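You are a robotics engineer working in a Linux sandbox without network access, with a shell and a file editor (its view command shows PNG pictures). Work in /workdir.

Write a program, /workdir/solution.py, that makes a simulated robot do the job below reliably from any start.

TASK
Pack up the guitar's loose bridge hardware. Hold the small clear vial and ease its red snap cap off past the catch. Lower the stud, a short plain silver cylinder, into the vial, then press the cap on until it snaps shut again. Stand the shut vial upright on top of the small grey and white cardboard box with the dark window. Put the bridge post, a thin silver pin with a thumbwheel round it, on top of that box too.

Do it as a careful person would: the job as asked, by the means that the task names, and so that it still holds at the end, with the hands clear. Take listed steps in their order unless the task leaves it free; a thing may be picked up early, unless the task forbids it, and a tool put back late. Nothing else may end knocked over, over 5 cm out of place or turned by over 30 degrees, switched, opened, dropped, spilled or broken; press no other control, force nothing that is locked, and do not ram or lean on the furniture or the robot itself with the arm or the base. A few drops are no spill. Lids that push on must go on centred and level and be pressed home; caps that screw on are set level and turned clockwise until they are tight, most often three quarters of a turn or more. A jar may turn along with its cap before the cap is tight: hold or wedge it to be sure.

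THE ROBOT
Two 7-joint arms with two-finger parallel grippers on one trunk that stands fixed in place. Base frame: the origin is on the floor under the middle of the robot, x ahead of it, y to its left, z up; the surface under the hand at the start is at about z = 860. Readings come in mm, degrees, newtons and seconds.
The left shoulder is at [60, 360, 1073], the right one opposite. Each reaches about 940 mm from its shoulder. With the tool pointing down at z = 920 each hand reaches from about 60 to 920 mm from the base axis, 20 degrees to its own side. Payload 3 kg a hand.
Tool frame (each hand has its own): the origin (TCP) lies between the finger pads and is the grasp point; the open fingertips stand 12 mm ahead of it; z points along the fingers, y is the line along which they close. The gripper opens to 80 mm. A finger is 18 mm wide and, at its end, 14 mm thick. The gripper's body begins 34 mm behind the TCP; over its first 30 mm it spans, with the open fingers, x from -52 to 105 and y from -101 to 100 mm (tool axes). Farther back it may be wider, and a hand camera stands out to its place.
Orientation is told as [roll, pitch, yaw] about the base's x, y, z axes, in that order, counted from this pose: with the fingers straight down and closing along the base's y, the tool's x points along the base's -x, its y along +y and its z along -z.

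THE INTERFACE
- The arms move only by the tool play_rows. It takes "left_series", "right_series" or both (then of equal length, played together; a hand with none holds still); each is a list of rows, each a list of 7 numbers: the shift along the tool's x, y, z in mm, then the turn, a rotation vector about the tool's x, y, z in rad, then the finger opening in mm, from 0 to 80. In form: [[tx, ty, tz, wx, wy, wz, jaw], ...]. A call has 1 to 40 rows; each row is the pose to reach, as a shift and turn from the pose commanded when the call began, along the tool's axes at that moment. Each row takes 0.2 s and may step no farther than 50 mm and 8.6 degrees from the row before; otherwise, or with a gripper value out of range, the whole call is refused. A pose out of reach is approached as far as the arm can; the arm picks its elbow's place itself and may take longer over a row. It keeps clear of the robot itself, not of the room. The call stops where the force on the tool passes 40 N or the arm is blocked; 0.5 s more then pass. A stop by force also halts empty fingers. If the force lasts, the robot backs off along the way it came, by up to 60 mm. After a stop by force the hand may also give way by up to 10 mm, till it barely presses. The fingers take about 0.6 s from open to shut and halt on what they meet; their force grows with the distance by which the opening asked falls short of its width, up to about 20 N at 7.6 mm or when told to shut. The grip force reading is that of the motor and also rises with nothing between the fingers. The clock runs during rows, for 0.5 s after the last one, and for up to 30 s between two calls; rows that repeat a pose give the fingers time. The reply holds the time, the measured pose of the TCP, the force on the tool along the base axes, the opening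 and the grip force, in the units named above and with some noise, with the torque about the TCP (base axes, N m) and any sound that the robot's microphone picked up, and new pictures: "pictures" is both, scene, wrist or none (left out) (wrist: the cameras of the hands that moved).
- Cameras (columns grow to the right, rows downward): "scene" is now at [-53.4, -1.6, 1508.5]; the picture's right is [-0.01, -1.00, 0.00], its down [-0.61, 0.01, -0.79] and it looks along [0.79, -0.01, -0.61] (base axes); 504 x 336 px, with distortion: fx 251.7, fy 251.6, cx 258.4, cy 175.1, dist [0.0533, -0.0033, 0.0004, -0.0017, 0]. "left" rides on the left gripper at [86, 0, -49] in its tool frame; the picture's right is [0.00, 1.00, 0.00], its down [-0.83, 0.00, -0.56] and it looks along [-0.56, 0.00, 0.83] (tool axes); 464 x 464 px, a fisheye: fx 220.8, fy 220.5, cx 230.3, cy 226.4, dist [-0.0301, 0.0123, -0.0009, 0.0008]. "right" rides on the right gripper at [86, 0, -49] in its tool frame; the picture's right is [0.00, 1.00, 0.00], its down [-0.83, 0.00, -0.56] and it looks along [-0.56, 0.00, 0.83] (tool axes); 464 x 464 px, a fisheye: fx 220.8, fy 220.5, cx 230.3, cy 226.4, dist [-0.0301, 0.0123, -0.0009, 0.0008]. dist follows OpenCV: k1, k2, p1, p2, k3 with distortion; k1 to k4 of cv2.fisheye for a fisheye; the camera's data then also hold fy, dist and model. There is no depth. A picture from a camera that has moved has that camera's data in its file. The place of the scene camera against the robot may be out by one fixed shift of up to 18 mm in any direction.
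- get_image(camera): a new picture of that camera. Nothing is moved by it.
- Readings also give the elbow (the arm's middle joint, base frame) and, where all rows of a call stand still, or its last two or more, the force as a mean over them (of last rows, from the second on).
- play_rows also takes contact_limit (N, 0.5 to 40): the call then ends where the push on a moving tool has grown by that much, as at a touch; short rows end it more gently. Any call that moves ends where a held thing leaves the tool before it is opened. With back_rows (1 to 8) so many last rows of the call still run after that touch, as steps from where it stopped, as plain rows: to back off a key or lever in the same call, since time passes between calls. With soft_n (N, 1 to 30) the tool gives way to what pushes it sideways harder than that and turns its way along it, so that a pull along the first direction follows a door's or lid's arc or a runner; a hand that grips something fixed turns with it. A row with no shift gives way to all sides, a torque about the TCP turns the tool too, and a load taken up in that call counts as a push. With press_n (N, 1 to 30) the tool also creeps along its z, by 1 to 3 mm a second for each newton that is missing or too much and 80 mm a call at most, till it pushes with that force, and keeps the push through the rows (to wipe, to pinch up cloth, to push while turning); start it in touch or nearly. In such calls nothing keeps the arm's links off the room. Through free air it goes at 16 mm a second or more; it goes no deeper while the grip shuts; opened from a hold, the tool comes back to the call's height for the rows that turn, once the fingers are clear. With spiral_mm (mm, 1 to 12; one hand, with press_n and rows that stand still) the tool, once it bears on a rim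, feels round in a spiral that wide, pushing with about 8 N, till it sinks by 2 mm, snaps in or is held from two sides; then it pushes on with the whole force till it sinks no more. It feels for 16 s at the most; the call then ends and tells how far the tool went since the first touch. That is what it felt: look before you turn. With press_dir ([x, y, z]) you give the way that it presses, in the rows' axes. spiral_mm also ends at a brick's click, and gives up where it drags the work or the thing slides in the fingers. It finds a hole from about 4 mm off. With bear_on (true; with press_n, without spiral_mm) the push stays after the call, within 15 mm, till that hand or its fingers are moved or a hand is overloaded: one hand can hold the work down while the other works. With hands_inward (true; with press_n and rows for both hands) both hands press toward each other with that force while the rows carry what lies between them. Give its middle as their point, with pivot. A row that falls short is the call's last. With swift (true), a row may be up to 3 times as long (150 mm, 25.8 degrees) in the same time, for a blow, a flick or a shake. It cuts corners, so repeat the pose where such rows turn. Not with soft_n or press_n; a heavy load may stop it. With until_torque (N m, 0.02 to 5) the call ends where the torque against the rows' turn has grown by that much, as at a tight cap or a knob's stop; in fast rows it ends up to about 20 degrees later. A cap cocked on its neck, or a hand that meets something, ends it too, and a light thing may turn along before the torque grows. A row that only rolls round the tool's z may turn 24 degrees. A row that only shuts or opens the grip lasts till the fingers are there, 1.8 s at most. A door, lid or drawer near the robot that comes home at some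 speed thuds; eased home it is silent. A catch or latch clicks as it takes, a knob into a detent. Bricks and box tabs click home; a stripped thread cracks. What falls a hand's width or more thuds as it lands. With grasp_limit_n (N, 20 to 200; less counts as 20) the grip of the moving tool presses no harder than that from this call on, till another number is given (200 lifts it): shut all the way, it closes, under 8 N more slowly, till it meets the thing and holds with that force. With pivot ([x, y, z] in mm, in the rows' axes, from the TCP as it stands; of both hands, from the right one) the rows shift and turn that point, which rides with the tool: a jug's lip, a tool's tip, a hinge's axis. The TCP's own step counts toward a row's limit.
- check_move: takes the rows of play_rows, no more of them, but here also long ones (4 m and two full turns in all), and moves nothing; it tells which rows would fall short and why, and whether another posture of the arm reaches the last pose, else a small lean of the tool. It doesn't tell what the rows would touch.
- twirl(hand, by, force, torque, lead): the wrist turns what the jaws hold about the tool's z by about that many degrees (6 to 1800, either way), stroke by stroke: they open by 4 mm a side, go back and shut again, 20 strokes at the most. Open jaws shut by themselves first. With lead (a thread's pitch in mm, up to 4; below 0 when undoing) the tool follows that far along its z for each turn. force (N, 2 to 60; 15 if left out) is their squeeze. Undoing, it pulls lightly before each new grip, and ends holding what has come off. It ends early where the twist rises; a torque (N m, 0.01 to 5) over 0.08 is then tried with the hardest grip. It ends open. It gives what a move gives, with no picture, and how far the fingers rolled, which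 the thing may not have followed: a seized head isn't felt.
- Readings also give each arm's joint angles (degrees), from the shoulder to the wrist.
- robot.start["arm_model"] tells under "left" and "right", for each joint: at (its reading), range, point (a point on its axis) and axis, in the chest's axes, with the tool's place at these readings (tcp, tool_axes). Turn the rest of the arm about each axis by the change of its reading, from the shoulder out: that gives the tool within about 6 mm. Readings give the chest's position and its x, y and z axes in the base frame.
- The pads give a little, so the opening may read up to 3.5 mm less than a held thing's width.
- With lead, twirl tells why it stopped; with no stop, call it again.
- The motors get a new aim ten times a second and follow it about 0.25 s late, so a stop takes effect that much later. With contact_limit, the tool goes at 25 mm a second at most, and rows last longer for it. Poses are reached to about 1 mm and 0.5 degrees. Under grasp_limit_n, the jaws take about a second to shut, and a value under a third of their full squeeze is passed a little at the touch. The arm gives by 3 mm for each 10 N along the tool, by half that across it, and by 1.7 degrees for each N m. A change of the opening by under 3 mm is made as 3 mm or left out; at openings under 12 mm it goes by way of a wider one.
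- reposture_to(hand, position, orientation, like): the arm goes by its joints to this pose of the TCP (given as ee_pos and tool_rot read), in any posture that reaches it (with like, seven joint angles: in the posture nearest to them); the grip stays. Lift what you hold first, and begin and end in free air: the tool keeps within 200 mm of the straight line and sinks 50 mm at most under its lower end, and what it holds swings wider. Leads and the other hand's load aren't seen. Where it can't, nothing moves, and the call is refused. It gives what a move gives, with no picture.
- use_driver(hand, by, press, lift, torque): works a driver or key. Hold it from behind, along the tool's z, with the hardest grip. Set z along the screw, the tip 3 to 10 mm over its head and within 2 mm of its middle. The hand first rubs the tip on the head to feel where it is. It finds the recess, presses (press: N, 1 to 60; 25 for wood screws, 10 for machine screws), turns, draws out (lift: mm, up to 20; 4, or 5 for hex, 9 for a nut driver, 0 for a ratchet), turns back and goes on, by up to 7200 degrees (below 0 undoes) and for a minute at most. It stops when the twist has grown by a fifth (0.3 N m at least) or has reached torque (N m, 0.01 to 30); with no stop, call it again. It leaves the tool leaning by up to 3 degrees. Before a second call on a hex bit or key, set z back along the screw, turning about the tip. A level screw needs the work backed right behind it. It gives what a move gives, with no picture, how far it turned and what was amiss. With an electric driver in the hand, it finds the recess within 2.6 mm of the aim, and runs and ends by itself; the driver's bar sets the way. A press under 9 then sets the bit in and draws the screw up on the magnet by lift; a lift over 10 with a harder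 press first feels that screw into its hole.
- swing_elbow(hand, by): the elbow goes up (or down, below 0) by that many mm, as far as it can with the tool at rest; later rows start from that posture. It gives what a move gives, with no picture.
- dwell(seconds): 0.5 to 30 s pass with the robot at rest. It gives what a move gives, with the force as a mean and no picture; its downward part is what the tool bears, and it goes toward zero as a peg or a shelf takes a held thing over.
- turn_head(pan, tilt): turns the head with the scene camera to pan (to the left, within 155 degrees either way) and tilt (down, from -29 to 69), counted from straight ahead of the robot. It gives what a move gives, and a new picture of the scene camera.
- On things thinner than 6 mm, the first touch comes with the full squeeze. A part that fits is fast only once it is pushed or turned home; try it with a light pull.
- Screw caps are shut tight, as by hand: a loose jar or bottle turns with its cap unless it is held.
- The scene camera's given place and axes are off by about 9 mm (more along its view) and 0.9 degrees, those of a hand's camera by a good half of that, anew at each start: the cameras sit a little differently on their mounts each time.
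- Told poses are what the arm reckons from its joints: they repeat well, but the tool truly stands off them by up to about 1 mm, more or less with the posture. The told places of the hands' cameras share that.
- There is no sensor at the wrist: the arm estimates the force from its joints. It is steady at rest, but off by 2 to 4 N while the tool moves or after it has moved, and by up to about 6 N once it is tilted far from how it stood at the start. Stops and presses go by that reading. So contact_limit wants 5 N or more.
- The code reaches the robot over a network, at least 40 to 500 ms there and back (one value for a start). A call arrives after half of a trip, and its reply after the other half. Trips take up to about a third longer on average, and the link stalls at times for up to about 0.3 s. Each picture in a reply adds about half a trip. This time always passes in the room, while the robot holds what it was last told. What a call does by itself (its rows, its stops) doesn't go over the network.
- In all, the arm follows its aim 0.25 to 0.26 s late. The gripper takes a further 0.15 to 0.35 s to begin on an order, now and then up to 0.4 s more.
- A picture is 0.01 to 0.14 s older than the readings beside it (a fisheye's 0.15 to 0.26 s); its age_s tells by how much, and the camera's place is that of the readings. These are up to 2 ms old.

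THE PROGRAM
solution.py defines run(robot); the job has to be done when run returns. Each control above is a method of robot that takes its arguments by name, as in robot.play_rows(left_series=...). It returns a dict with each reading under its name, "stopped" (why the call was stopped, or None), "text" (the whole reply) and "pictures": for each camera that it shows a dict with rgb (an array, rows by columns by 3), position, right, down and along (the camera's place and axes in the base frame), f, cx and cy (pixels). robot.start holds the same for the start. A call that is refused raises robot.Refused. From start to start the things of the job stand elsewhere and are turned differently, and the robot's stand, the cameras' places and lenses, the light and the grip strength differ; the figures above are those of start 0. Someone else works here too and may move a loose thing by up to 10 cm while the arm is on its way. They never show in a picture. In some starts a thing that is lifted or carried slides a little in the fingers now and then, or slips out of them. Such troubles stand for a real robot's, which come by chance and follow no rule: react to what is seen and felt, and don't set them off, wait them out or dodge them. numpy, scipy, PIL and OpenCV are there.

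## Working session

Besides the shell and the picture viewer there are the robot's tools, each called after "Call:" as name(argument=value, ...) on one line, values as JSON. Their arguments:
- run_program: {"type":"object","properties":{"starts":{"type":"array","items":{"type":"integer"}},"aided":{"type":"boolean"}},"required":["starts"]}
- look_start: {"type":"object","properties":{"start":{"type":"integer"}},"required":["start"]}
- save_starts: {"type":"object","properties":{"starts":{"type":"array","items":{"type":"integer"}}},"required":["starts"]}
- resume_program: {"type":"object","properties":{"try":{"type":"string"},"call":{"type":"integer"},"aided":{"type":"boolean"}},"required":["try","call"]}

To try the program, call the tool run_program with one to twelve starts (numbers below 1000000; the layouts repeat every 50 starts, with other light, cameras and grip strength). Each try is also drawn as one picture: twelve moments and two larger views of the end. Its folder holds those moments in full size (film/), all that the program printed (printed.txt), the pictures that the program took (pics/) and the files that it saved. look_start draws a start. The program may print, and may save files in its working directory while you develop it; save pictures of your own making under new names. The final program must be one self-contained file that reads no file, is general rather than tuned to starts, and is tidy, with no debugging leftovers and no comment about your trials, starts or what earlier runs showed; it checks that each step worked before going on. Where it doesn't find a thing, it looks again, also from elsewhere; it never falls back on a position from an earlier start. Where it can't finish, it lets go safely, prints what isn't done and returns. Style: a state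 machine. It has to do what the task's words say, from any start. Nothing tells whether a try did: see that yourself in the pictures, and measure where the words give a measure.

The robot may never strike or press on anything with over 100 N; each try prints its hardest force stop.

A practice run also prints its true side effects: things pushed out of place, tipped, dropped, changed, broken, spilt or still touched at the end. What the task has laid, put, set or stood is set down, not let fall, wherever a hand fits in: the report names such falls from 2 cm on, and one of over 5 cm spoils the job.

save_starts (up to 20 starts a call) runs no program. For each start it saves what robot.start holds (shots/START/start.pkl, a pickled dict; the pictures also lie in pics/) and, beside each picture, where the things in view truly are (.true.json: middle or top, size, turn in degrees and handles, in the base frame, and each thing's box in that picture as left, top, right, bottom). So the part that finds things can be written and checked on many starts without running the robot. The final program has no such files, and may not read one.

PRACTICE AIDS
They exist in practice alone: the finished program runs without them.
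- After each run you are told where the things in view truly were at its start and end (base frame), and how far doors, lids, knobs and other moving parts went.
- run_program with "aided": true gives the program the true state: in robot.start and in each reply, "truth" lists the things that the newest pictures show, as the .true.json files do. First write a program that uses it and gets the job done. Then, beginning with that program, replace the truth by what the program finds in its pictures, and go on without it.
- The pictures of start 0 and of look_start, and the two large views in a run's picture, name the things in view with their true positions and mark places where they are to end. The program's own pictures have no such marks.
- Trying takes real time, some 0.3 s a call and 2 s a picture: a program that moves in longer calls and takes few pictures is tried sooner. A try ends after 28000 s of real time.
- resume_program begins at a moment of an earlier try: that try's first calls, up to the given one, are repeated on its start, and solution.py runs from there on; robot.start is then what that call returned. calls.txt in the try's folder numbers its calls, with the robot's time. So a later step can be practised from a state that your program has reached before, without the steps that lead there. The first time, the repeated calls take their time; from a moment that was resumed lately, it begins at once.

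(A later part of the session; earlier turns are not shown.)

Call:
run_program(starts=[19,20,21], aided=true)

```text
start 19: the program ran to its end; ended at 1121 s after 686 calls; force stops 0; side effects: none; picture: runs/019_start19/film.png
truly, at the start (base frame, mm): fret wire vial middle [550.0, 150.0, 878.0], turned -90.0 degrees; tailpiece stud middle [847.0, -160.0, 868.0], turned -90.0 degrees; bridge box middle [798.0, -212.0, 876.0], turned -68.0 degrees; bridge post middle [672.0, 339.0, 867.0], turned -43.0 degrees; red vial cap middle [550.0, 150.0, 902.0], turned -90.0 degrees; unfinished guitar body middle [598.0, -290.0, 899.0], turned -95.0 degrees; body routing template middle [521.0, -188.0, 868.0], turned -90.0 degrees; green pencil middle [659.0, -417.0, 925.0], turned 121.0 degrees; caliper slider middle [734.0, 61.0, 867.0], slid to -0.0 (shut 0.0, open 110.0); box flap middle [773.0, -153.0, 877.0], turned to -0.0 degrees (shut 0.0, open 150.0); cavity cover template middle [695.0, 0.0, 862.0], turned -90.0 degrees; vernier caliper middle [712.0, 8.0, 866.0], turned -106.0 degrees; drill chuck key middle [782.0, -300.0, 869.0], turned -180.0 degrees; small yellow screwdriver middle [793.0, -316.0, 866.0], turned 43.0 degrees; maple headstock veneer middle [745.0, 430.0, 861.0], turned -93.0 degrees; amber screwdriver middle [814.0, -320.0, 868.0], turned 53.0 degrees
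truly, at the end (base frame, mm): fret wire vial middle [811.0, -246.0, 911.0], turned 83.0 degrees; tailpiece stud middle [810.0, -247.0, 904.0], turned -28.0 degrees; bridge box middle [798.0, -212.0, 876.0], turned -68.0 degrees; bridge post middle [628.0, 199.0, 868.0], turned 165.0 degrees; caliper slider middle [734.0, 61.0, 867.0], slid to 0.0 (shut 0.0, open 110.0); black humbucker pickup middle [870.0, 270.0, 869.0], turned -69.0 degrees; vernier caliper middle [712.0, 8.0, 866.0], turned -106.0 degrees; cavity cover template middle [695.0, 0.0, 862.0], turned -90.0 degrees; maple headstock veneer middle [745.0, 430.0, 861.0], turned -93.0 degrees; test box level knob middle [802.0, -28.0, 903.0], turned to 0.0 degrees (shut 0.0, open 270.0); cream humbucker pickup middle [945.0, 270.0, 869.0], turned -103.0 degrees; pickup test box middle [789.0, -53.0, 880.0], turned -122.0 degrees; test box toggle switch middle [753.0, -80.0, 908.0], turned to 32.0 degrees (shut 32.0, open -32.0); glue brush middle [850.0, 471.0, 867.0], turned -77.0 degrees; green pencil middle [659.0, -417.0, 925.0], turned 121.0 degrees; pencil pot middle [1030.0, 170.0, 909.0], turned -90.0 degrees
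truly, parts that move: caliper slider slides from 0 (shut) to 110 (open) mm: -0 at the start, -0 to -0 on the way, 0 at the end; box flap turns from 0 (shut) to 150 (open) degrees: -0 at the start, -0 to -0 on the way, -0 at the end; middle bench drawer slides from 0 (shut) to 340 (open) mm: 0 at the start, 0 to 0 on the way, 0 at the end; test box level knob turns from 0 (shut) to 270 (open) degrees: 0 at the start, 0 to 0 on the way, 0 at the end; test box toggle switch turns from 32 (shut) to -32 (open) degrees: 32 at the start, 32 to 32 on the way, 32 at the end; right bench drawer slides from 0 (shut) to 340 (open) mm: 62 at the start, 62 to 62 on the way, 62 at the end; notebook cover turns from 0 (shut) to 175 (open) degrees: -0 at the start, -0 to -0 on the way, -0 at the end; polarity switch turns from -28 (shut) to 28 (open) degrees: -28 at the start, -28 to -28 on the way, -28 at the end
FAIL before post ['set_aside:the post slipped out of the left h', "bring_round:the fingers didn't get round the p", "bring_round:the fingers didn't get round the p", "bring_round:the fingers didn't get round the p", "bring_round:the fingers didn't get round the p", 'set_aside:the post slipped out of the left h']

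start 20: the program ran to its end; ended at 1810 s after 996 calls; force stops 0; side effects: none; picture: runs/019_start20/film.png
truly, at the start (base frame, mm): fret wire vial middle [500.0, 150.0, 878.0], turned -90.0 degrees; tailpiece stud middle [797.0, -160.0, 868.0], turned -90.0 degrees; bridge box middle [748.0, -212.0, 876.0], turned -68.0 degrees; bridge post middle [528.0, 465.0, 867.0], turned -131.0 degrees; box flap middle [723.0, -153.0, 877.0], turned to -0.0 degrees (shut 0.0, open 150.0); test box level knob middle [752.0, -28.0, 903.0], turned to 0.0 degrees (shut 0.0, open 270.0); pickup test box middle [739.0, -53.0, 880.0], turned -122.0 degrees; unfinished guitar body middle [548.0, -290.0, 899.0], turned -95.0 degrees; drill chuck key middle [732.0, -300.0, 869.0], turned -180.0 degrees; red vial cap middle [500.0, 150.0, 902.0], turned -90.0 degrees; cavity cover template middle [645.0, 0.0, 862.0], turned -90.0 degrees; small yellow screwdriver middle [743.0, -316.0, 866.0], turned 43.0 degrees; vernier caliper middle [662.0, 8.0, 866.0], turned -106.0 degrees; green pencil middle [609.0, -417.0, 925.0], turned 121.0 degrees; amber screwdriver middle [764.0, -320.0, 868.0], turned 53.0 degrees; body routing template middle [471.0, -188.0, 868.0], turned -90.0 degrees
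truly, at the end (base frame, mm): fret wire vial middle [762.0, -248.0, 911.0], turned -100.0 degrees; bridge box middle [747.0, -212.0, 876.0], turned -67.0 degrees; bridge post middle [702.0, -134.0, 865.0], turned 69.0 degrees; test box toggle switch middle [704.0, -80.0, 908.0], turned to 32.0 degrees (shut 32.0, open -32.0); cavity cover template middle [645.0, 0.0, 862.0], turned -90.0 degrees; vernier caliper middle [662.0, 8.0, 866.0], turned -106.0 degrees; box flap middle [723.0, -154.0, 877.0], turned to -0.0 degrees (shut 0.0, open 150.0); pickup test box middle [739.0, -53.0, 880.0], turned -121.0 degrees; test box level knob middle [752.0, -28.0, 903.0], turned to 0.0 degrees (shut 0.0, open 270.0); body routing template middle [470.0, -188.0, 868.0], turned -90.0 degrees; caliper slider middle [684.0, 61.0, 867.0], slid to 0.0 (shut 0.0, open 110.0); unfinished guitar body middle [545.0, -293.0, 899.0], turned -94.0 degrees; drill chuck key middle [732.0, -300.0, 869.0], turned -180.0 degrees; small yellow screwdriver middle [743.0, -316.0, 866.0], turned 43.0 degrees; amber screwdriver middle [764.0, -320.0, 868.0], turned 53.0 degrees; green pencil middle [609.0, -418.0, 925.0], turned 122.0 degrees
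truly, parts that move: box flap turns from 0 (shut) to 150 (open) degrees: -0 at the start, -0 to -0 on the way, -0 at the end; test box level knob turns from 0 (shut) to 270 (open) degrees: 0 at the start, 0 to 0 on the way, 0 at the end; caliper slider slides from 0 (shut) to 110 (open) mm: -0 at the start, -0 to -0 on the way, 0 at the end; test box toggle switch turns from 32 (shut) to -32 (open) degrees: 32 at the start, 32 to 32 on the way, 32 at the end; middle bench drawer slides from 0 (shut) to 340 (open) mm: 0 at the start, 0 to 0 on the way, 0 at the end; bench lamp switch turns from -28 (shut) to 28 (open) degrees: 28 at the start, 28 to 28 on the way, 28 at the end; ceiling spotlight switch turns from -28 (shut) to 28 (open) degrees: 28 at the start, 28 to 28 on the way, 28 at the end; notebook cover turns from 0 (shut) to 175 (open) degrees: -0 at the start, -0 to -0 on the way, -0 at the end
post FAIL #764 from [ 735. -176.] -> ([702.0, -134.0, 865.0], 112) 447s ["bring_round:the fingers didn't get round the p", "bring_round:the fingers didn't get round the p", "bring_round:the fingers didn't get round the p"]

start 21: the program ran to its end; ended at 1598 s after 814 calls; force stops 0; side effects: caliper was pushed out of place; picture: runs/019_start21/film.png
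truly, at the start (base frame, mm): fret wire vial middle [550.0, 100.0, 878.0], turned -90.0 degrees; tailpiece stud middle [847.0, -210.0, 868.0], turned -90.0 degrees; bridge box middle [798.0, -262.0, 876.0], turned -68.0 degrees; bridge post middle [559.0, 302.0, 867.0], turned -155.0 degrees; body routing template middle [521.0, -238.0, 868.0], turned -90.0 degrees; unfinished guitar body middle [598.0, -340.0, 899.0], turned -95.0 degrees; red vial cap middle [550.0, 100.0, 902.0], turned -90.0 degrees; maple headstock veneer middle [745.0, 380.0, 861.0], turned -93.0 degrees; green pencil middle [659.0, -467.0, 925.0], turned 121.0 degrees; box flap middle [773.0, -203.0, 877.0], turned to -0.0 degrees (shut 0.0, open 150.0); cavity cover template middle [695.0, -50.0, 862.0], turned -90.0 degrees; drill chuck key middle [782.0, -350.0, 869.0], turned -180.0 degrees; black humbucker pickup middle [870.0, 220.0, 869.0], turned -69.0 degrees; pickup test box middle [789.0, -103.0, 880.0], turned -122.0 degrees; vernier caliper middle [712.0, -42.0, 866.0], turned -106.0 degrees; test box level knob middle [802.0, -78.0, 903.0], turned to 0.0 degrees (shut 0.0, open 270.0)
truly, at the end (base frame, mm): fret wire vial middle [813.0, -299.0, 911.0], turned 104.0 degrees; tailpiece stud middle [814.0, -299.0, 904.0], turned -34.0 degrees; bridge box middle [798.0, -262.0, 876.0], turned -68.0 degrees; bridge post middle [725.0, -103.0, 867.0], turned 59.0 degrees; vernier caliper middle [495.0, 116.0, 862.0], turned -130.0 degrees; caliper slider middle [537.0, 156.0, 863.0], slid to 0.2 (shut 0.0, open 110.0); cavity cover template middle [695.0, -50.0, 862.0], turned -90.0 degrees; body routing template middle [521.0, -238.0, 868.0], turned -90.0 degrees; test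 box toggle switch middle [753.0, -130.0, 908.0], turned to 32.0 degrees (shut 32.0, open -32.0); pickup test box middle [789.0, -103.0, 880.0], turned -122.0 degrees; test box level knob middle [802.0, -78.0, 903.0], turned to 0.1 degrees (shut 0.0, open 270.0); slotted rosewood fingerboard middle [725.0, 750.0, 863.0], turned -89.0 degrees; box flap middle [773.0, -203.0, 877.0], turned to -0.0 degrees (shut 0.0, open 150.0); middle bench drawer middle [603.0, 400.0, 731.0], slid to 0.0 (shut 0.0, open 340.0); unfinished guitar body middle [598.0, -340.0, 899.0], turned -95.0 degrees; maple headstock veneer middle [745.0, 380.0, 861.0], turned -93.0 degrees
truly, parts that move: box flap turns from 0 (shut) to 150 (open) degrees: -0 at the start, -0 to -0 on the way, -0 at the end; test box level knob turns from 0 (shut) to 270 (open) degrees: 0 at the start, 0 to 0.1 on the way, 0.1 at the end; middle bench drawer slides from 0 (shut) to 340 (open) mm: 0 at the start, 0 to 0 on the way, 0 at the end; caliper slider slides from 0 (shut) to 110 (open) mm: -0 at the start, -0 to 0.2 on the way, 0.2 at the end; test box toggle switch turns from 32 (shut) to -32 (open) degrees: 32 at the start, 32 to 32 on the way, 32 at the end; notebook cover turns from 0 (shut) to 175 (open) degrees: -0 at the start, -0 to -0 on the way, -0 at the end; right bench drawer slides from 0 (shut) to 340 (open) mm: 62 at the start, 62 to 62 on the way, 62 at the end
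post FAIL #734 from [ 749. -126.] -> ([725.0, -103.0, 867.0], 89) 152s ["take_post:the fingers didn't get round the p", 'take_post:the post is no longer where it was', 'take_post:the post is no longer where it was']
```

```bash
cd /workdir/dev; wc -l sol.py; sed -n 1,420p sol.py
```

```text
1257 sol.py
"""Packs the guitar's bridge hardware: the stud into the vial, the vial and the post onto the box.

The left hand holds the vial as a vice while the right hand works the cap and the stud. A thing that
the right hand can't reach is brought over by the left and passed on by way of the bench. Things are
found in the hand cameras' pictures by their outlines. Lengths are in mm, angles in degrees.
"""
import math
import re
from collections import Counter, namedtuple

import cv2
import numpy as np
from scipy.spatial.transform import Rotation

UP = np.array([0.0, 0.0, 1.0])
BENCH = 860.0
BOX_HEIGHT, VIAL_HEIGHT, CAP_HEIGHT, STUD_HEIGHT = 33.0, 48.0, 12.0, 16.0

MOUNT = np.array([86.0, 0.0, -49.0])            # a hand camera's nominal place in the tool frame
PAD_SIDE, PAD_THICK, PAD_TIP = 9.0, 10.0, 8.4   # the corner of a finger pad that faces this camera
FINGER = 15.0                                   # the TCP's height over a surface that the fingertips just clear
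REACH = 785.0                                   # from the shoulder, with the tool pointing down
CLEAR = BENCH + 75                              # a height that clears the things on the bench
HOVER = CLEAR + 23                              # the height at which an empty hand passes over them

VICE = np.array([530.0, 170.0, BENCH + 145])    # where the left hand holds the vial
VICE_YAW = 90.0                                 # the right hand's yaw there: its camera faces the left hand
ENTRY = np.array([40.0, -125.0, 0.0])           # from the vice to where the right hand can rise beside it
SHARED = np.array([480.0, 90.0, BENCH])         # a part of the bench that both hands reach
TIP_YAW, TIP_FROM, TIP_TO = 180.0, 50.0, -35.0  # the yaw and the two tilts with which a fallen thing is stood up


# ---------------------------------------------------------------- geometry

def unit(vector):
    return vector / np.linalg.norm(vector, axis=-1, keepdims=True)


def heading(yaw, down=0.0):
    yaw, down = math.radians(yaw), math.radians(down)
    return np.array([math.cos(yaw) * math.cos(down), math.sin(yaw) * math.cos(down), -math.sin(down)])


def at_height(place, z):
    return np.array([place[0], place[1], z])


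def apart(a, b):
    return math.hypot(a[0] - b[0], a[1] - b[1])


def orientation(yaw, tilt):
    """Tool axes: the camera trails the yaw, and a tilt above 0 swings the fingers to the camera's side."""
    return Rotation.from_euler("ZY", [yaw, 180 + tilt], degrees=True).as_matrix()


def level_grid(centre, half, step):
    """Points of a level square round centre; columns run along x and rows along y."""
    ticks = np.arange(-round(half / step), round(half / step) + 1) * step
    x, y = np.meshgrid(centre[0] + ticks, centre[1] + ticks)
    return np.stack([x, y, np.full_like(x, centre[2])], -1)


def cylinder(axis, start, end, diameter):
    """Points on the two rims of a cylinder that runs from start to end along axis."""
    across = unit(np.cross(axis, [0.3, 0.5, 0.8]))
    angle = np.linspace(0, 2 * np.pi, 28, endpoint=False)[:, None]
    rim = diameter / 2 * (np.cos(angle) * across + np.sin(angle) * np.cross(axis, across))
    return np.vstack([rim + axis * start, rim + axis * end])


# ---------------------------------------------------------------- pictures

def blur(image, sigma):
    return cv2.GaussianBlur(image, (0, 0), sigma)


class View:
    """A picture of a hand camera, with the tool's pose and the camera's place on the tool."""

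    def __init__(self, picture, tcp, tool, gap, mount):
        self.rgb = picture["rgb"].astype(np.float32)
        self.tcp, self.tool, self.gap, self.mount = tcp, tool, gap, mount
        self.axes = np.column_stack([picture["right"], picture["down"], picture["along"]])
        self.focal = np.array([picture["f"], picture["fy"]])
        self.centre = np.array([picture["cx"], picture["cy"]])
        self.dist = picture["dist"]
        logs = np.log(self.rgb[40:290:3, 70:400:3] + 10)
        self.wood_warmth = max(np.percentile(logs[..., 0] - logs[..., 2], 65), 0.15)

    @property
    def eye(self):
        return self.tcp + self.tool @ self.mount

    def project(self, points):
        local = (points - self.eye) @ self.axes
        radius = np.hypot(local[..., 0], local[..., 1]) + 1e-9
        angle = np.arctan2(radius, local[..., 2])
        bent = angle * np.polyval([*self.dist[::-1], 1], angle * angle)
        return local[..., :2] * (bent / radius)[..., None] * self.focal + self.centre

    def sample(self, points):
        """The picture's colours at a grid of points in the room."""
        return cv2.remap(self.rgb, self.project(points).astype(np.float32), None, cv2.INTER_LINEAR)

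    def sees(self, points):
        """Which points lie inside the fisheye's circle and beyond the hand's own fingers."""
        ray = (points - self.eye) @ self.tool
        inside = np.linalg.norm(self.project(points) - self.centre, axis=-1) < 222
        return inside & (ray[..., 2] > -0.86 * ray[..., 0])

    def in_line(self, point, z):
        """The point at height z that shows at the same place in the picture as the given one."""
        return self.eye + (point - self.eye) * (z - self.eye[2]) / (point[2] - self.eye[2])


def mount_from_fingers(views):
    """The camera's true place on the tool, from where the corners of the two dark pads show."""
    step = 0.2
    y, z = np.meshgrid(np.arange(-12, 34, step), np.arange(-22, 30, step))
    flank_rows, pad_columns, finger_columns, slack = (round(mm / step) for mm in (13, 8, 5, 1.5))
    scores = []
    for side in (-1, 1):
        score = 0
        for view in views:
            local = np.stack([np.full_like(y, PAD_SIDE), side * (view.gap / 2 + y), z], -1)
            light = np.log(view.sample(view.tcp + local @ view.tool.T).mean(-1) + 30)
            along, across = np.tanh(np.gradient(blur(light, 2), step))
            flank = cv2.blur(across, (1, flank_rows), anchor=(0, flank_rows - 1))
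            pad_end = cv2.blur(along, (pad_columns, 1), anchor=(pad_columns - 1, 0))
            finger_end = cv2.blur(abs(along), (finger_columns, 1), anchor=(0, 0))
            score = score + np.maximum(flank, 0) * np.maximum(pad_end + 0.5 * finger_end, 0)
        scores.append(blur(score, 1))
    tip = z[np.argmax(scores[0].max(1) * scores[1].max(1)), 0]
    corners = [np.argmax(score * (abs(z - tip) <= slack * step)) for score in scores]
    ys, zs, half = y.flat[corners], z.flat[corners], views[0].gap / 2
    scale = (half + PAD_THICK) / (half + ys.mean())
    seen = np.array([PAD_SIDE, (ys[1] - ys[0]) / 2, zs.mean()])
    return np.array([PAD_SIDE, 0, PAD_TIP]) + (views[0].mount - seen) * scale


# A cue turns a level cut of a picture into three layers: a tone that marks the thing, and its edges.

def edges(layers, step, full):
    """Strength and direction of edges, as the cosine and the sine of twice their angle."""
    dy, dx = np.gradient(np.atleast_3d(blur(layers, 0.45 / step)), step, axis=(0, 1))
    power = (dx * dx + dy * dy).sum(-1) + 1e-9
    gain = np.tanh(np.sqrt(power) / full) / power
    return (dx * dx - dy * dy).sum(-1) * gain, (2 * dx * dy).sum(-1) * gain


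def light_and_hue(rgb):
    logs = np.log(rgb + 10)
    return np.dstack([logs.mean(-1), logs[..., 2] - logs[..., 0]])


def metal_cue(rgb, step):
    """Bare metal is greyer than the wood round it, or darker without the deeper hue of a stain."""
    ground = cv2.medianBlur(rgb.astype(np.uint8), int(20 / step) * 2 + 1).astype(np.float32)
    change = light_and_hue(blur(rgb, 0.5 / step)) - light_and_hue(ground)
    tone = np.tanh((change[..., 1] + 0.5 * np.maximum(-change[..., 0], 0)) / 0.25)
    return np.dstack([tone, *edges(light_and_hue(rgb), step, 0.1)])


def redness(rgb):
    """From 0 to 1: red, also where a highlight turns it pink."""
    return np.tanh(np.maximum(red_excess(rgb) - 0.1, 0) / 0.3)


def red_excess(rgb):
    return (rgb[..., 0] + rgb[..., 2] - 2 * rgb[..., 1]) / (rgb[..., 0] + 15)


def red_cue(rgb, step):
    return np.dstack([redness(rgb), *edges(red_excess(rgb), step, 0.2)])


def print_cue(rgb, step):
    layers = light_and_hue(rgb)
    return np.dstack([np.tanh(2 * (layers[..., 0] - np.median(layers[..., 0]))), *edges(layers, step, 0.2 / step)])


def clutter(view, rgb, step):
    """From 0 on bare wood, stained or shaded, to 1 on what has another colour or sharp detail."""
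    red, green, blue = cv2.split(np.log(blur(rgb, 1 / step) + 10))
    pale = (0.7 - (red - blue) / view.wood_warmth) / 0.25
    tinted = (abs(red + blue - 2 * green) - 0.2) / 0.1
    detail = (abs(red - blur(red, 4 / step)) - 0.06) / 0.08
    return np.clip(np.maximum.reduce([pale, tinted, detail]), 0, 1)


def change(before, after, grid, step):
    """From 0 to 1: how far the later of two pictures from one pose departs from the earlier, shadows aside."""
    old, new = (np.log(blur(view.sample(grid), 0.7) + 15) for view in (before, after))
    new -= blur(np.clip(new - old, -0.3, 0.3), 14 / step)
    beside = np.ones((3, 3))
    excess = np.maximum(new - cv2.dilate(old, beside), cv2.erode(old, beside) - new).max(-1)
    return np.clip((excess - 0.04) / 0.12, 0, 1)


def part_stencil(parts, eye, step, half):
    """The cue expected of a thing made of convex parts, seen from eye, on the level of its origin."""
    size = 2 * round(half / step) + 1
    body, whole = np.zeros((2, size, size), np.float32)
    for points, weight in parts:
        flat = eye[:2] + (points - eye)[:, :2] * (eye[2] / (eye[2] - points[:, 2]))[:, None]
        hull = cv2.convexHull(np.round((flat / step + size // 2) * 3 + 1).astype(np.int32))
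        fine = cv2.fillConvexPoly(np.zeros((size * 3, size * 3), np.float32), hull, 1.0)
        mask = cv2.resize(fine, (size, size), interpolation=cv2.INTER_AREA)
        body, whole = np.maximum(body, mask * weight), np.maximum(whole, mask)
    ring = np.maximum(np.minimum(4 * blur(whole, 3 / step), 1) - 2 * blur(whole, 0.5 / step), 0)
    cos, sin = edges(body, step, 2.0)
    length = np.hypot(cos, sin).sum()
    return np.dstack([body / body.sum() - ring / ring.sum(), cos / length, sin / length]) / 2


def box_stencil(yaw, step, half):
    """The cue expected of the box's top: a white half and a grey half, with the window across them."""
    def inside(distance):
        return np.clip(distance / step + 0.5, 0, 1)

    grid = level_grid(np.zeros(3), half, step)
    along, across = grid @ heading(yaw), grid @ heading(yaw + 90)
    top = inside(63 - abs(along)) * inside(30 - abs(across))
    window = inside(35.5 - abs(along - 1)) * inside(16.5 - abs(across - 1.8))
    white = top * inside(across - 1) * (1 - window)
    dark = top - white
    cos, sin = edges(white - 0.7 * (dark + window), step, 1 / step)
    length = np.hypot(cos, sin).sum()
    return np.dstack([0.15 * (white / white.sum() - dark / dark.sum()), cos / length, sin / length])


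def best_fit(view, around, reach, step, cue, stencils):
    """The score, the place and the index of the stencil that fits best within reach of a point."""
    border = len(stencils[0]) // 2
    grid = level_grid(around, reach + border * step, step)
    layers = cue(view.sample(grid), step).astype(np.float32)
    scores = np.array([cv2.matchTemplate(layers, s.astype(np.float32), cv2.TM_CCORR) for s in stencils])
    index, row, column = np.unravel_index(np.argmax(scores), scores.shape)
    return scores[index, row, column], grid[row + border, column + border], index


# ---------------------------------------------------------------- the things

# A way in which a thing can rest: the heights over the support of its origin, of its top and of the TCP
# that grips it, and its parts for each yaw.
Rest = namedtuple("Rest", "name height top grip shapes")
# least is the score from which a close look counts as the thing.
Kind = namedtuple("Kind", "name cue width length least rests")
# sure tells that the thing was made out on the bare bench, rather than on or among others.
Sighting = namedtuple("Sighting", "kind rest place yaw score view sure")
Grasp = namedtuple("Grasp", "yaw tilt shift opening")


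def post_parts(axis):
    return [(cylinder(axis, -1.75, 1.75, 15.3), 0.45), (cylinder(axis, 1.75, 5.3, 7.0), 1.0),
            (cylinder(axis, 5.3, 17.5, 3.7), 1.0)]


def cap_parts(axis):
    return [(cylinder(axis, -6, 6, 24.4), 1.0)]


def stud_parts(axis):
    return [(cylinder(axis, -8, 8, 13.6), 1.0)]


def stud_top_parts():
    return [(cylinder(UP, -0.5, 0, 13.6), 1.0), (cylinder(UP, -STUD_HEIGHT, 0, 13.6), 0.25)]


def tube_parts(axis):
    return [(cylinder(axis, -18, 18, 23), 1.0)]


def lying(height, top, parts, period, droop=0.0):
    return Rest("lying", height, top, FINGER, {yaw: parts(heading(yaw, droop)) for yaw in range(0, period, 10)})


def upright(height, top, grip, parts):
    return Rest("upright", height, top, grip, {0: parts})


VIAL = Kind("vial", red_cue, 24, VIAL_HEIGHT, 0.45, [
    upright(VIAL_HEIGHT - 6, VIAL_HEIGHT, VIAL_HEIGHT - CAP_HEIGHT + FINGER, cap_parts(UP)), lying(12, 22, cap_parts, 180)])
OPEN_VIAL = Kind("open vial", metal_cue, 23, 36, 0.4, [
    upright(18, 36, 40, tube_parts(UP)), lying(11.5, 21, tube_parts, 180)])
CAP = Kind("cap", red_cue, 24, CAP_HEIGHT, 0.45, [
    upright(6, CAP_HEIGHT, FINGER, cap_parts(UP)), lying(12, 22, cap_parts, 180)])
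STUD = Kind("stud", metal_cue, 14, STUD_HEIGHT, 0.38, [
    upright(STUD_HEIGHT, STUD_HEIGHT, FINGER + 4, stud_top_parts()), lying(7, 14, stud_parts, 180)])
POST = Kind("post", metal_cue, 15, 19, 0.33, [
    lying(7.9, 12, post_parts, 360, 18), upright(1.75, 8, FINGER, post_parts(UP))])
UPTURNED = CAP.rests[0]._replace(name="upturned")


def identify(view, kind, near, reach=10.0, rests=None, top=None):
    """How and where the thing rests if it is what shows near that point: on the bench, or with its top that high."""
    sightings = []
    for rest in rests or kind.rests:
        around = view.in_line(near, (BENCH if top is None else top - rest.top) + rest.height)
        yaws, step = list(rest.shapes), 0.5
        half = 1.3 * max(np.linalg.norm(points, axis=1).max() for points, _ in rest.shapes[yaws[0]]) + 6
        stencils = [part_stencil(rest.shapes[yaw], view.eye - around, step, half) for yaw in yaws]
        score, place, index = best_fit(view, around, reach, step, kind.cue, stencils)
        sightings.append(Sighting(kind, rest, place, yaws[index], score, view, top is None))
    best = max(sightings, key=lambda sighting: sighting.score)
    if kind is VIAL and best.rest.name == "lying":
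        return best._replace(yaw=vial_yaw(view, best.place))
    if kind is CAP and best.rest.name == "upright" and is_hollow(view, best.place + 6 * UP):
        return best._replace(rest=UPTURNED)
    return best


def vial_yaw(view, cap):
    """The way from the bottom of a lying vial to its cap."""
    step, yaws = 1.0, np.arange(0, 360, 3)
    grid = level_grid(cap, 60, step)
    warmth = -light_and_hue(view.sample(grid))[..., 1]

    def body_warmth(yaw):
        along, across = (grid - cap) @ heading(yaw), (grid - cap) @ heading(yaw + 90)
        return warmth[(along < -14) & (along > -42) & (abs(across) < 11)].mean()

    return min(yaws, key=body_warmth)


def is_hollow(view, top):
    """Whether the top of a cap shows a bright rim round a dark inside."""
    grid = level_grid(top, 14, 0.25)
    red, far = view.sample(grid)[..., 0], np.linalg.norm(grid - top, axis=-1)
    return np.median(red[far < 8]) < 0.75 * np.median(red[abs(far - 11.2) < 0.6])


def likely_spots(view, kind, centre, half):
    """Places where the thing's cue stands out as a small patch on plain wood, the clearest first."""
    step, outer = 1.25, kind.width / 2 + 20
    grid = level_grid(at_height(centre, BENCH + kind.rests[0].height), half + outer, step)
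    far = np.linalg.norm(level_grid(np.zeros(3), outer, step), axis=-1)
    ring = ((far > kind.width / 2 + 8) & (far < outer)).astype(np.float32)
    rgb = view.sample(grid)
    tone = np.maximum(kind.cue(rgb, step)[..., 0], 0)
    score = blur(tone, kind.width / 4 / step) - cv2.filter2D(tone + clutter(view, rgb, step), -1, ring / ring.sum())
    usable = view.sees(grid) & (abs(grid - centre)[..., :2].max(-1) <= half)
    score = (score * np.sqrt(unit(view.eye - grid)[..., 2])).astype(np.float32)
    peaks = (score == cv2.dilate(score, np.ones((17, 17)))) & (score > 0.15) & usable
    return [(score[row, column], grid[row, column])
            for row, column in sorted(np.argwhere(peaks), key=lambda peak: -score[tuple(peak)])]


def likely_sightings(view, kind, centre, half, least_rank):
    """Sightings that fit well and stand out clearly, the best first."""
    ranked = []
    for clearness, spot in likely_spots(view, kind, centre, half)[:5]:
        sighting = identify(view, kind, spot)
        ranked.append((clearness + sighting.score, sighting))
    return [sighting for rank, sighting in sorted(ranked, key=lambda pair: -pair[0]) if rank > least_rank]


def changed_places(befores, afters, kind):
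    """Points in the room where something new shows in pairs of pictures from several poses, with their scores."""
    step, layers = 2.0, []
    grids = [level_grid([620, 0, z], 460, step)[:, 90:-60] for z in np.arange(BENCH + 8, CLEAR + 10, 5)]
    for grid in grids:
        total, weights = 0, 0.3
        for before, after in zip(befores, afters):
            weight = after.sees(grid) * unit(after.eye - grids[0])[..., 2] ** 3
            rgb = after.sample(grid)
            red = redness(rgb)
            marked = red if kind.cue is red_cue else clutter(after, rgb, step) * (1 - red)
            total, weights = total + weight * marked * change(before, after, grid, step), weights + weight
        layers.append(blur(total / weights, kind.width / 4 / step) * (1 - (grid[0, 0, 2] - BENCH) / 300))
    score, level = np.max(layers, 0), np.argmax(layers, 0)
    peaks = np.argwhere((score == cv2.dilate(score, np.ones((19, 19)))) & (score > 0.15))
    return [(score[row, column], grids[level[row, column]][row, column]) for row, column in peaks]


def changed_way(befores, afters, place, start, end):
    """The yaw along which most has changed between those two distances from the place."""
    grid = level_grid(place, end + 15, 1.0)
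    changed = sum(change(before, after, grid, 1.0) * unit(after.eye - place)[2] ** 4
                  for before, after in zip(befores, afters) if after.sees(place))

    def share(yaw):
        along, across = (grid - place) @ heading(yaw), (grid - place) @ heading(yaw + 90)
        return np.mean(changed * ((along > start) & (along < end) & (abs(across) < end / 4)))

    return max(range(0, 360, 5), key=share)


def middle_of(sighting):
    """The point over which the thing is gripped."""
    lying_vial = sighting.kind is VIAL and sighting.rest.name == "lying"
    return sighting.place - 19 * lying_vial * heading(sighting.yaw)


def crowding(sighting, grasps):
    """For each grasp, how much other than bare bench lies under the fingers and, counting less, under the hand."""
    step, centre = 1.5, middle_of(sighting) - sighting.rest.height * UP
    grid = level_grid(centre, 120, step)
    taken = clutter(sighting.view, sighting.view.sample(grid), step) * sighting.view.sees(grid)
    costs = []
    for grasp in grasps:
        along = (grid - centre) @ heading(grasp.yaw) - grasp.shift
        across = abs((grid - centre) @ heading(grasp.yaw + 90))
        fingers = (abs(along) < 12) & (abs(across - grasp.opening / 2 - 8) < 10)
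        costs.append(taken[fingers].mean() + 0.2 * taken[(along < 50) & (along > -105) & (across < 100)].mean())
    return np.array(costs)


def is_alone(sighting):
    """Whether there is bare bench all round the thing."""
    step, centre = 1.5, at_height(middle_of(sighting), BENCH)
    grid = level_grid(centre, 60, step)
    beyond = np.linalg.norm(grid - centre, axis=-1) - max(sighting.kind.width, sighting.kind.length) / 2
    return clutter(sighting.view, sighting.view.sample(grid), step)[(beyond > 8) & (beyond < 22)].mean() < 0.15


def alike(grasp, other):
    """From 0 to 1: how nearly two grasps put the fingers in the same places."""
```

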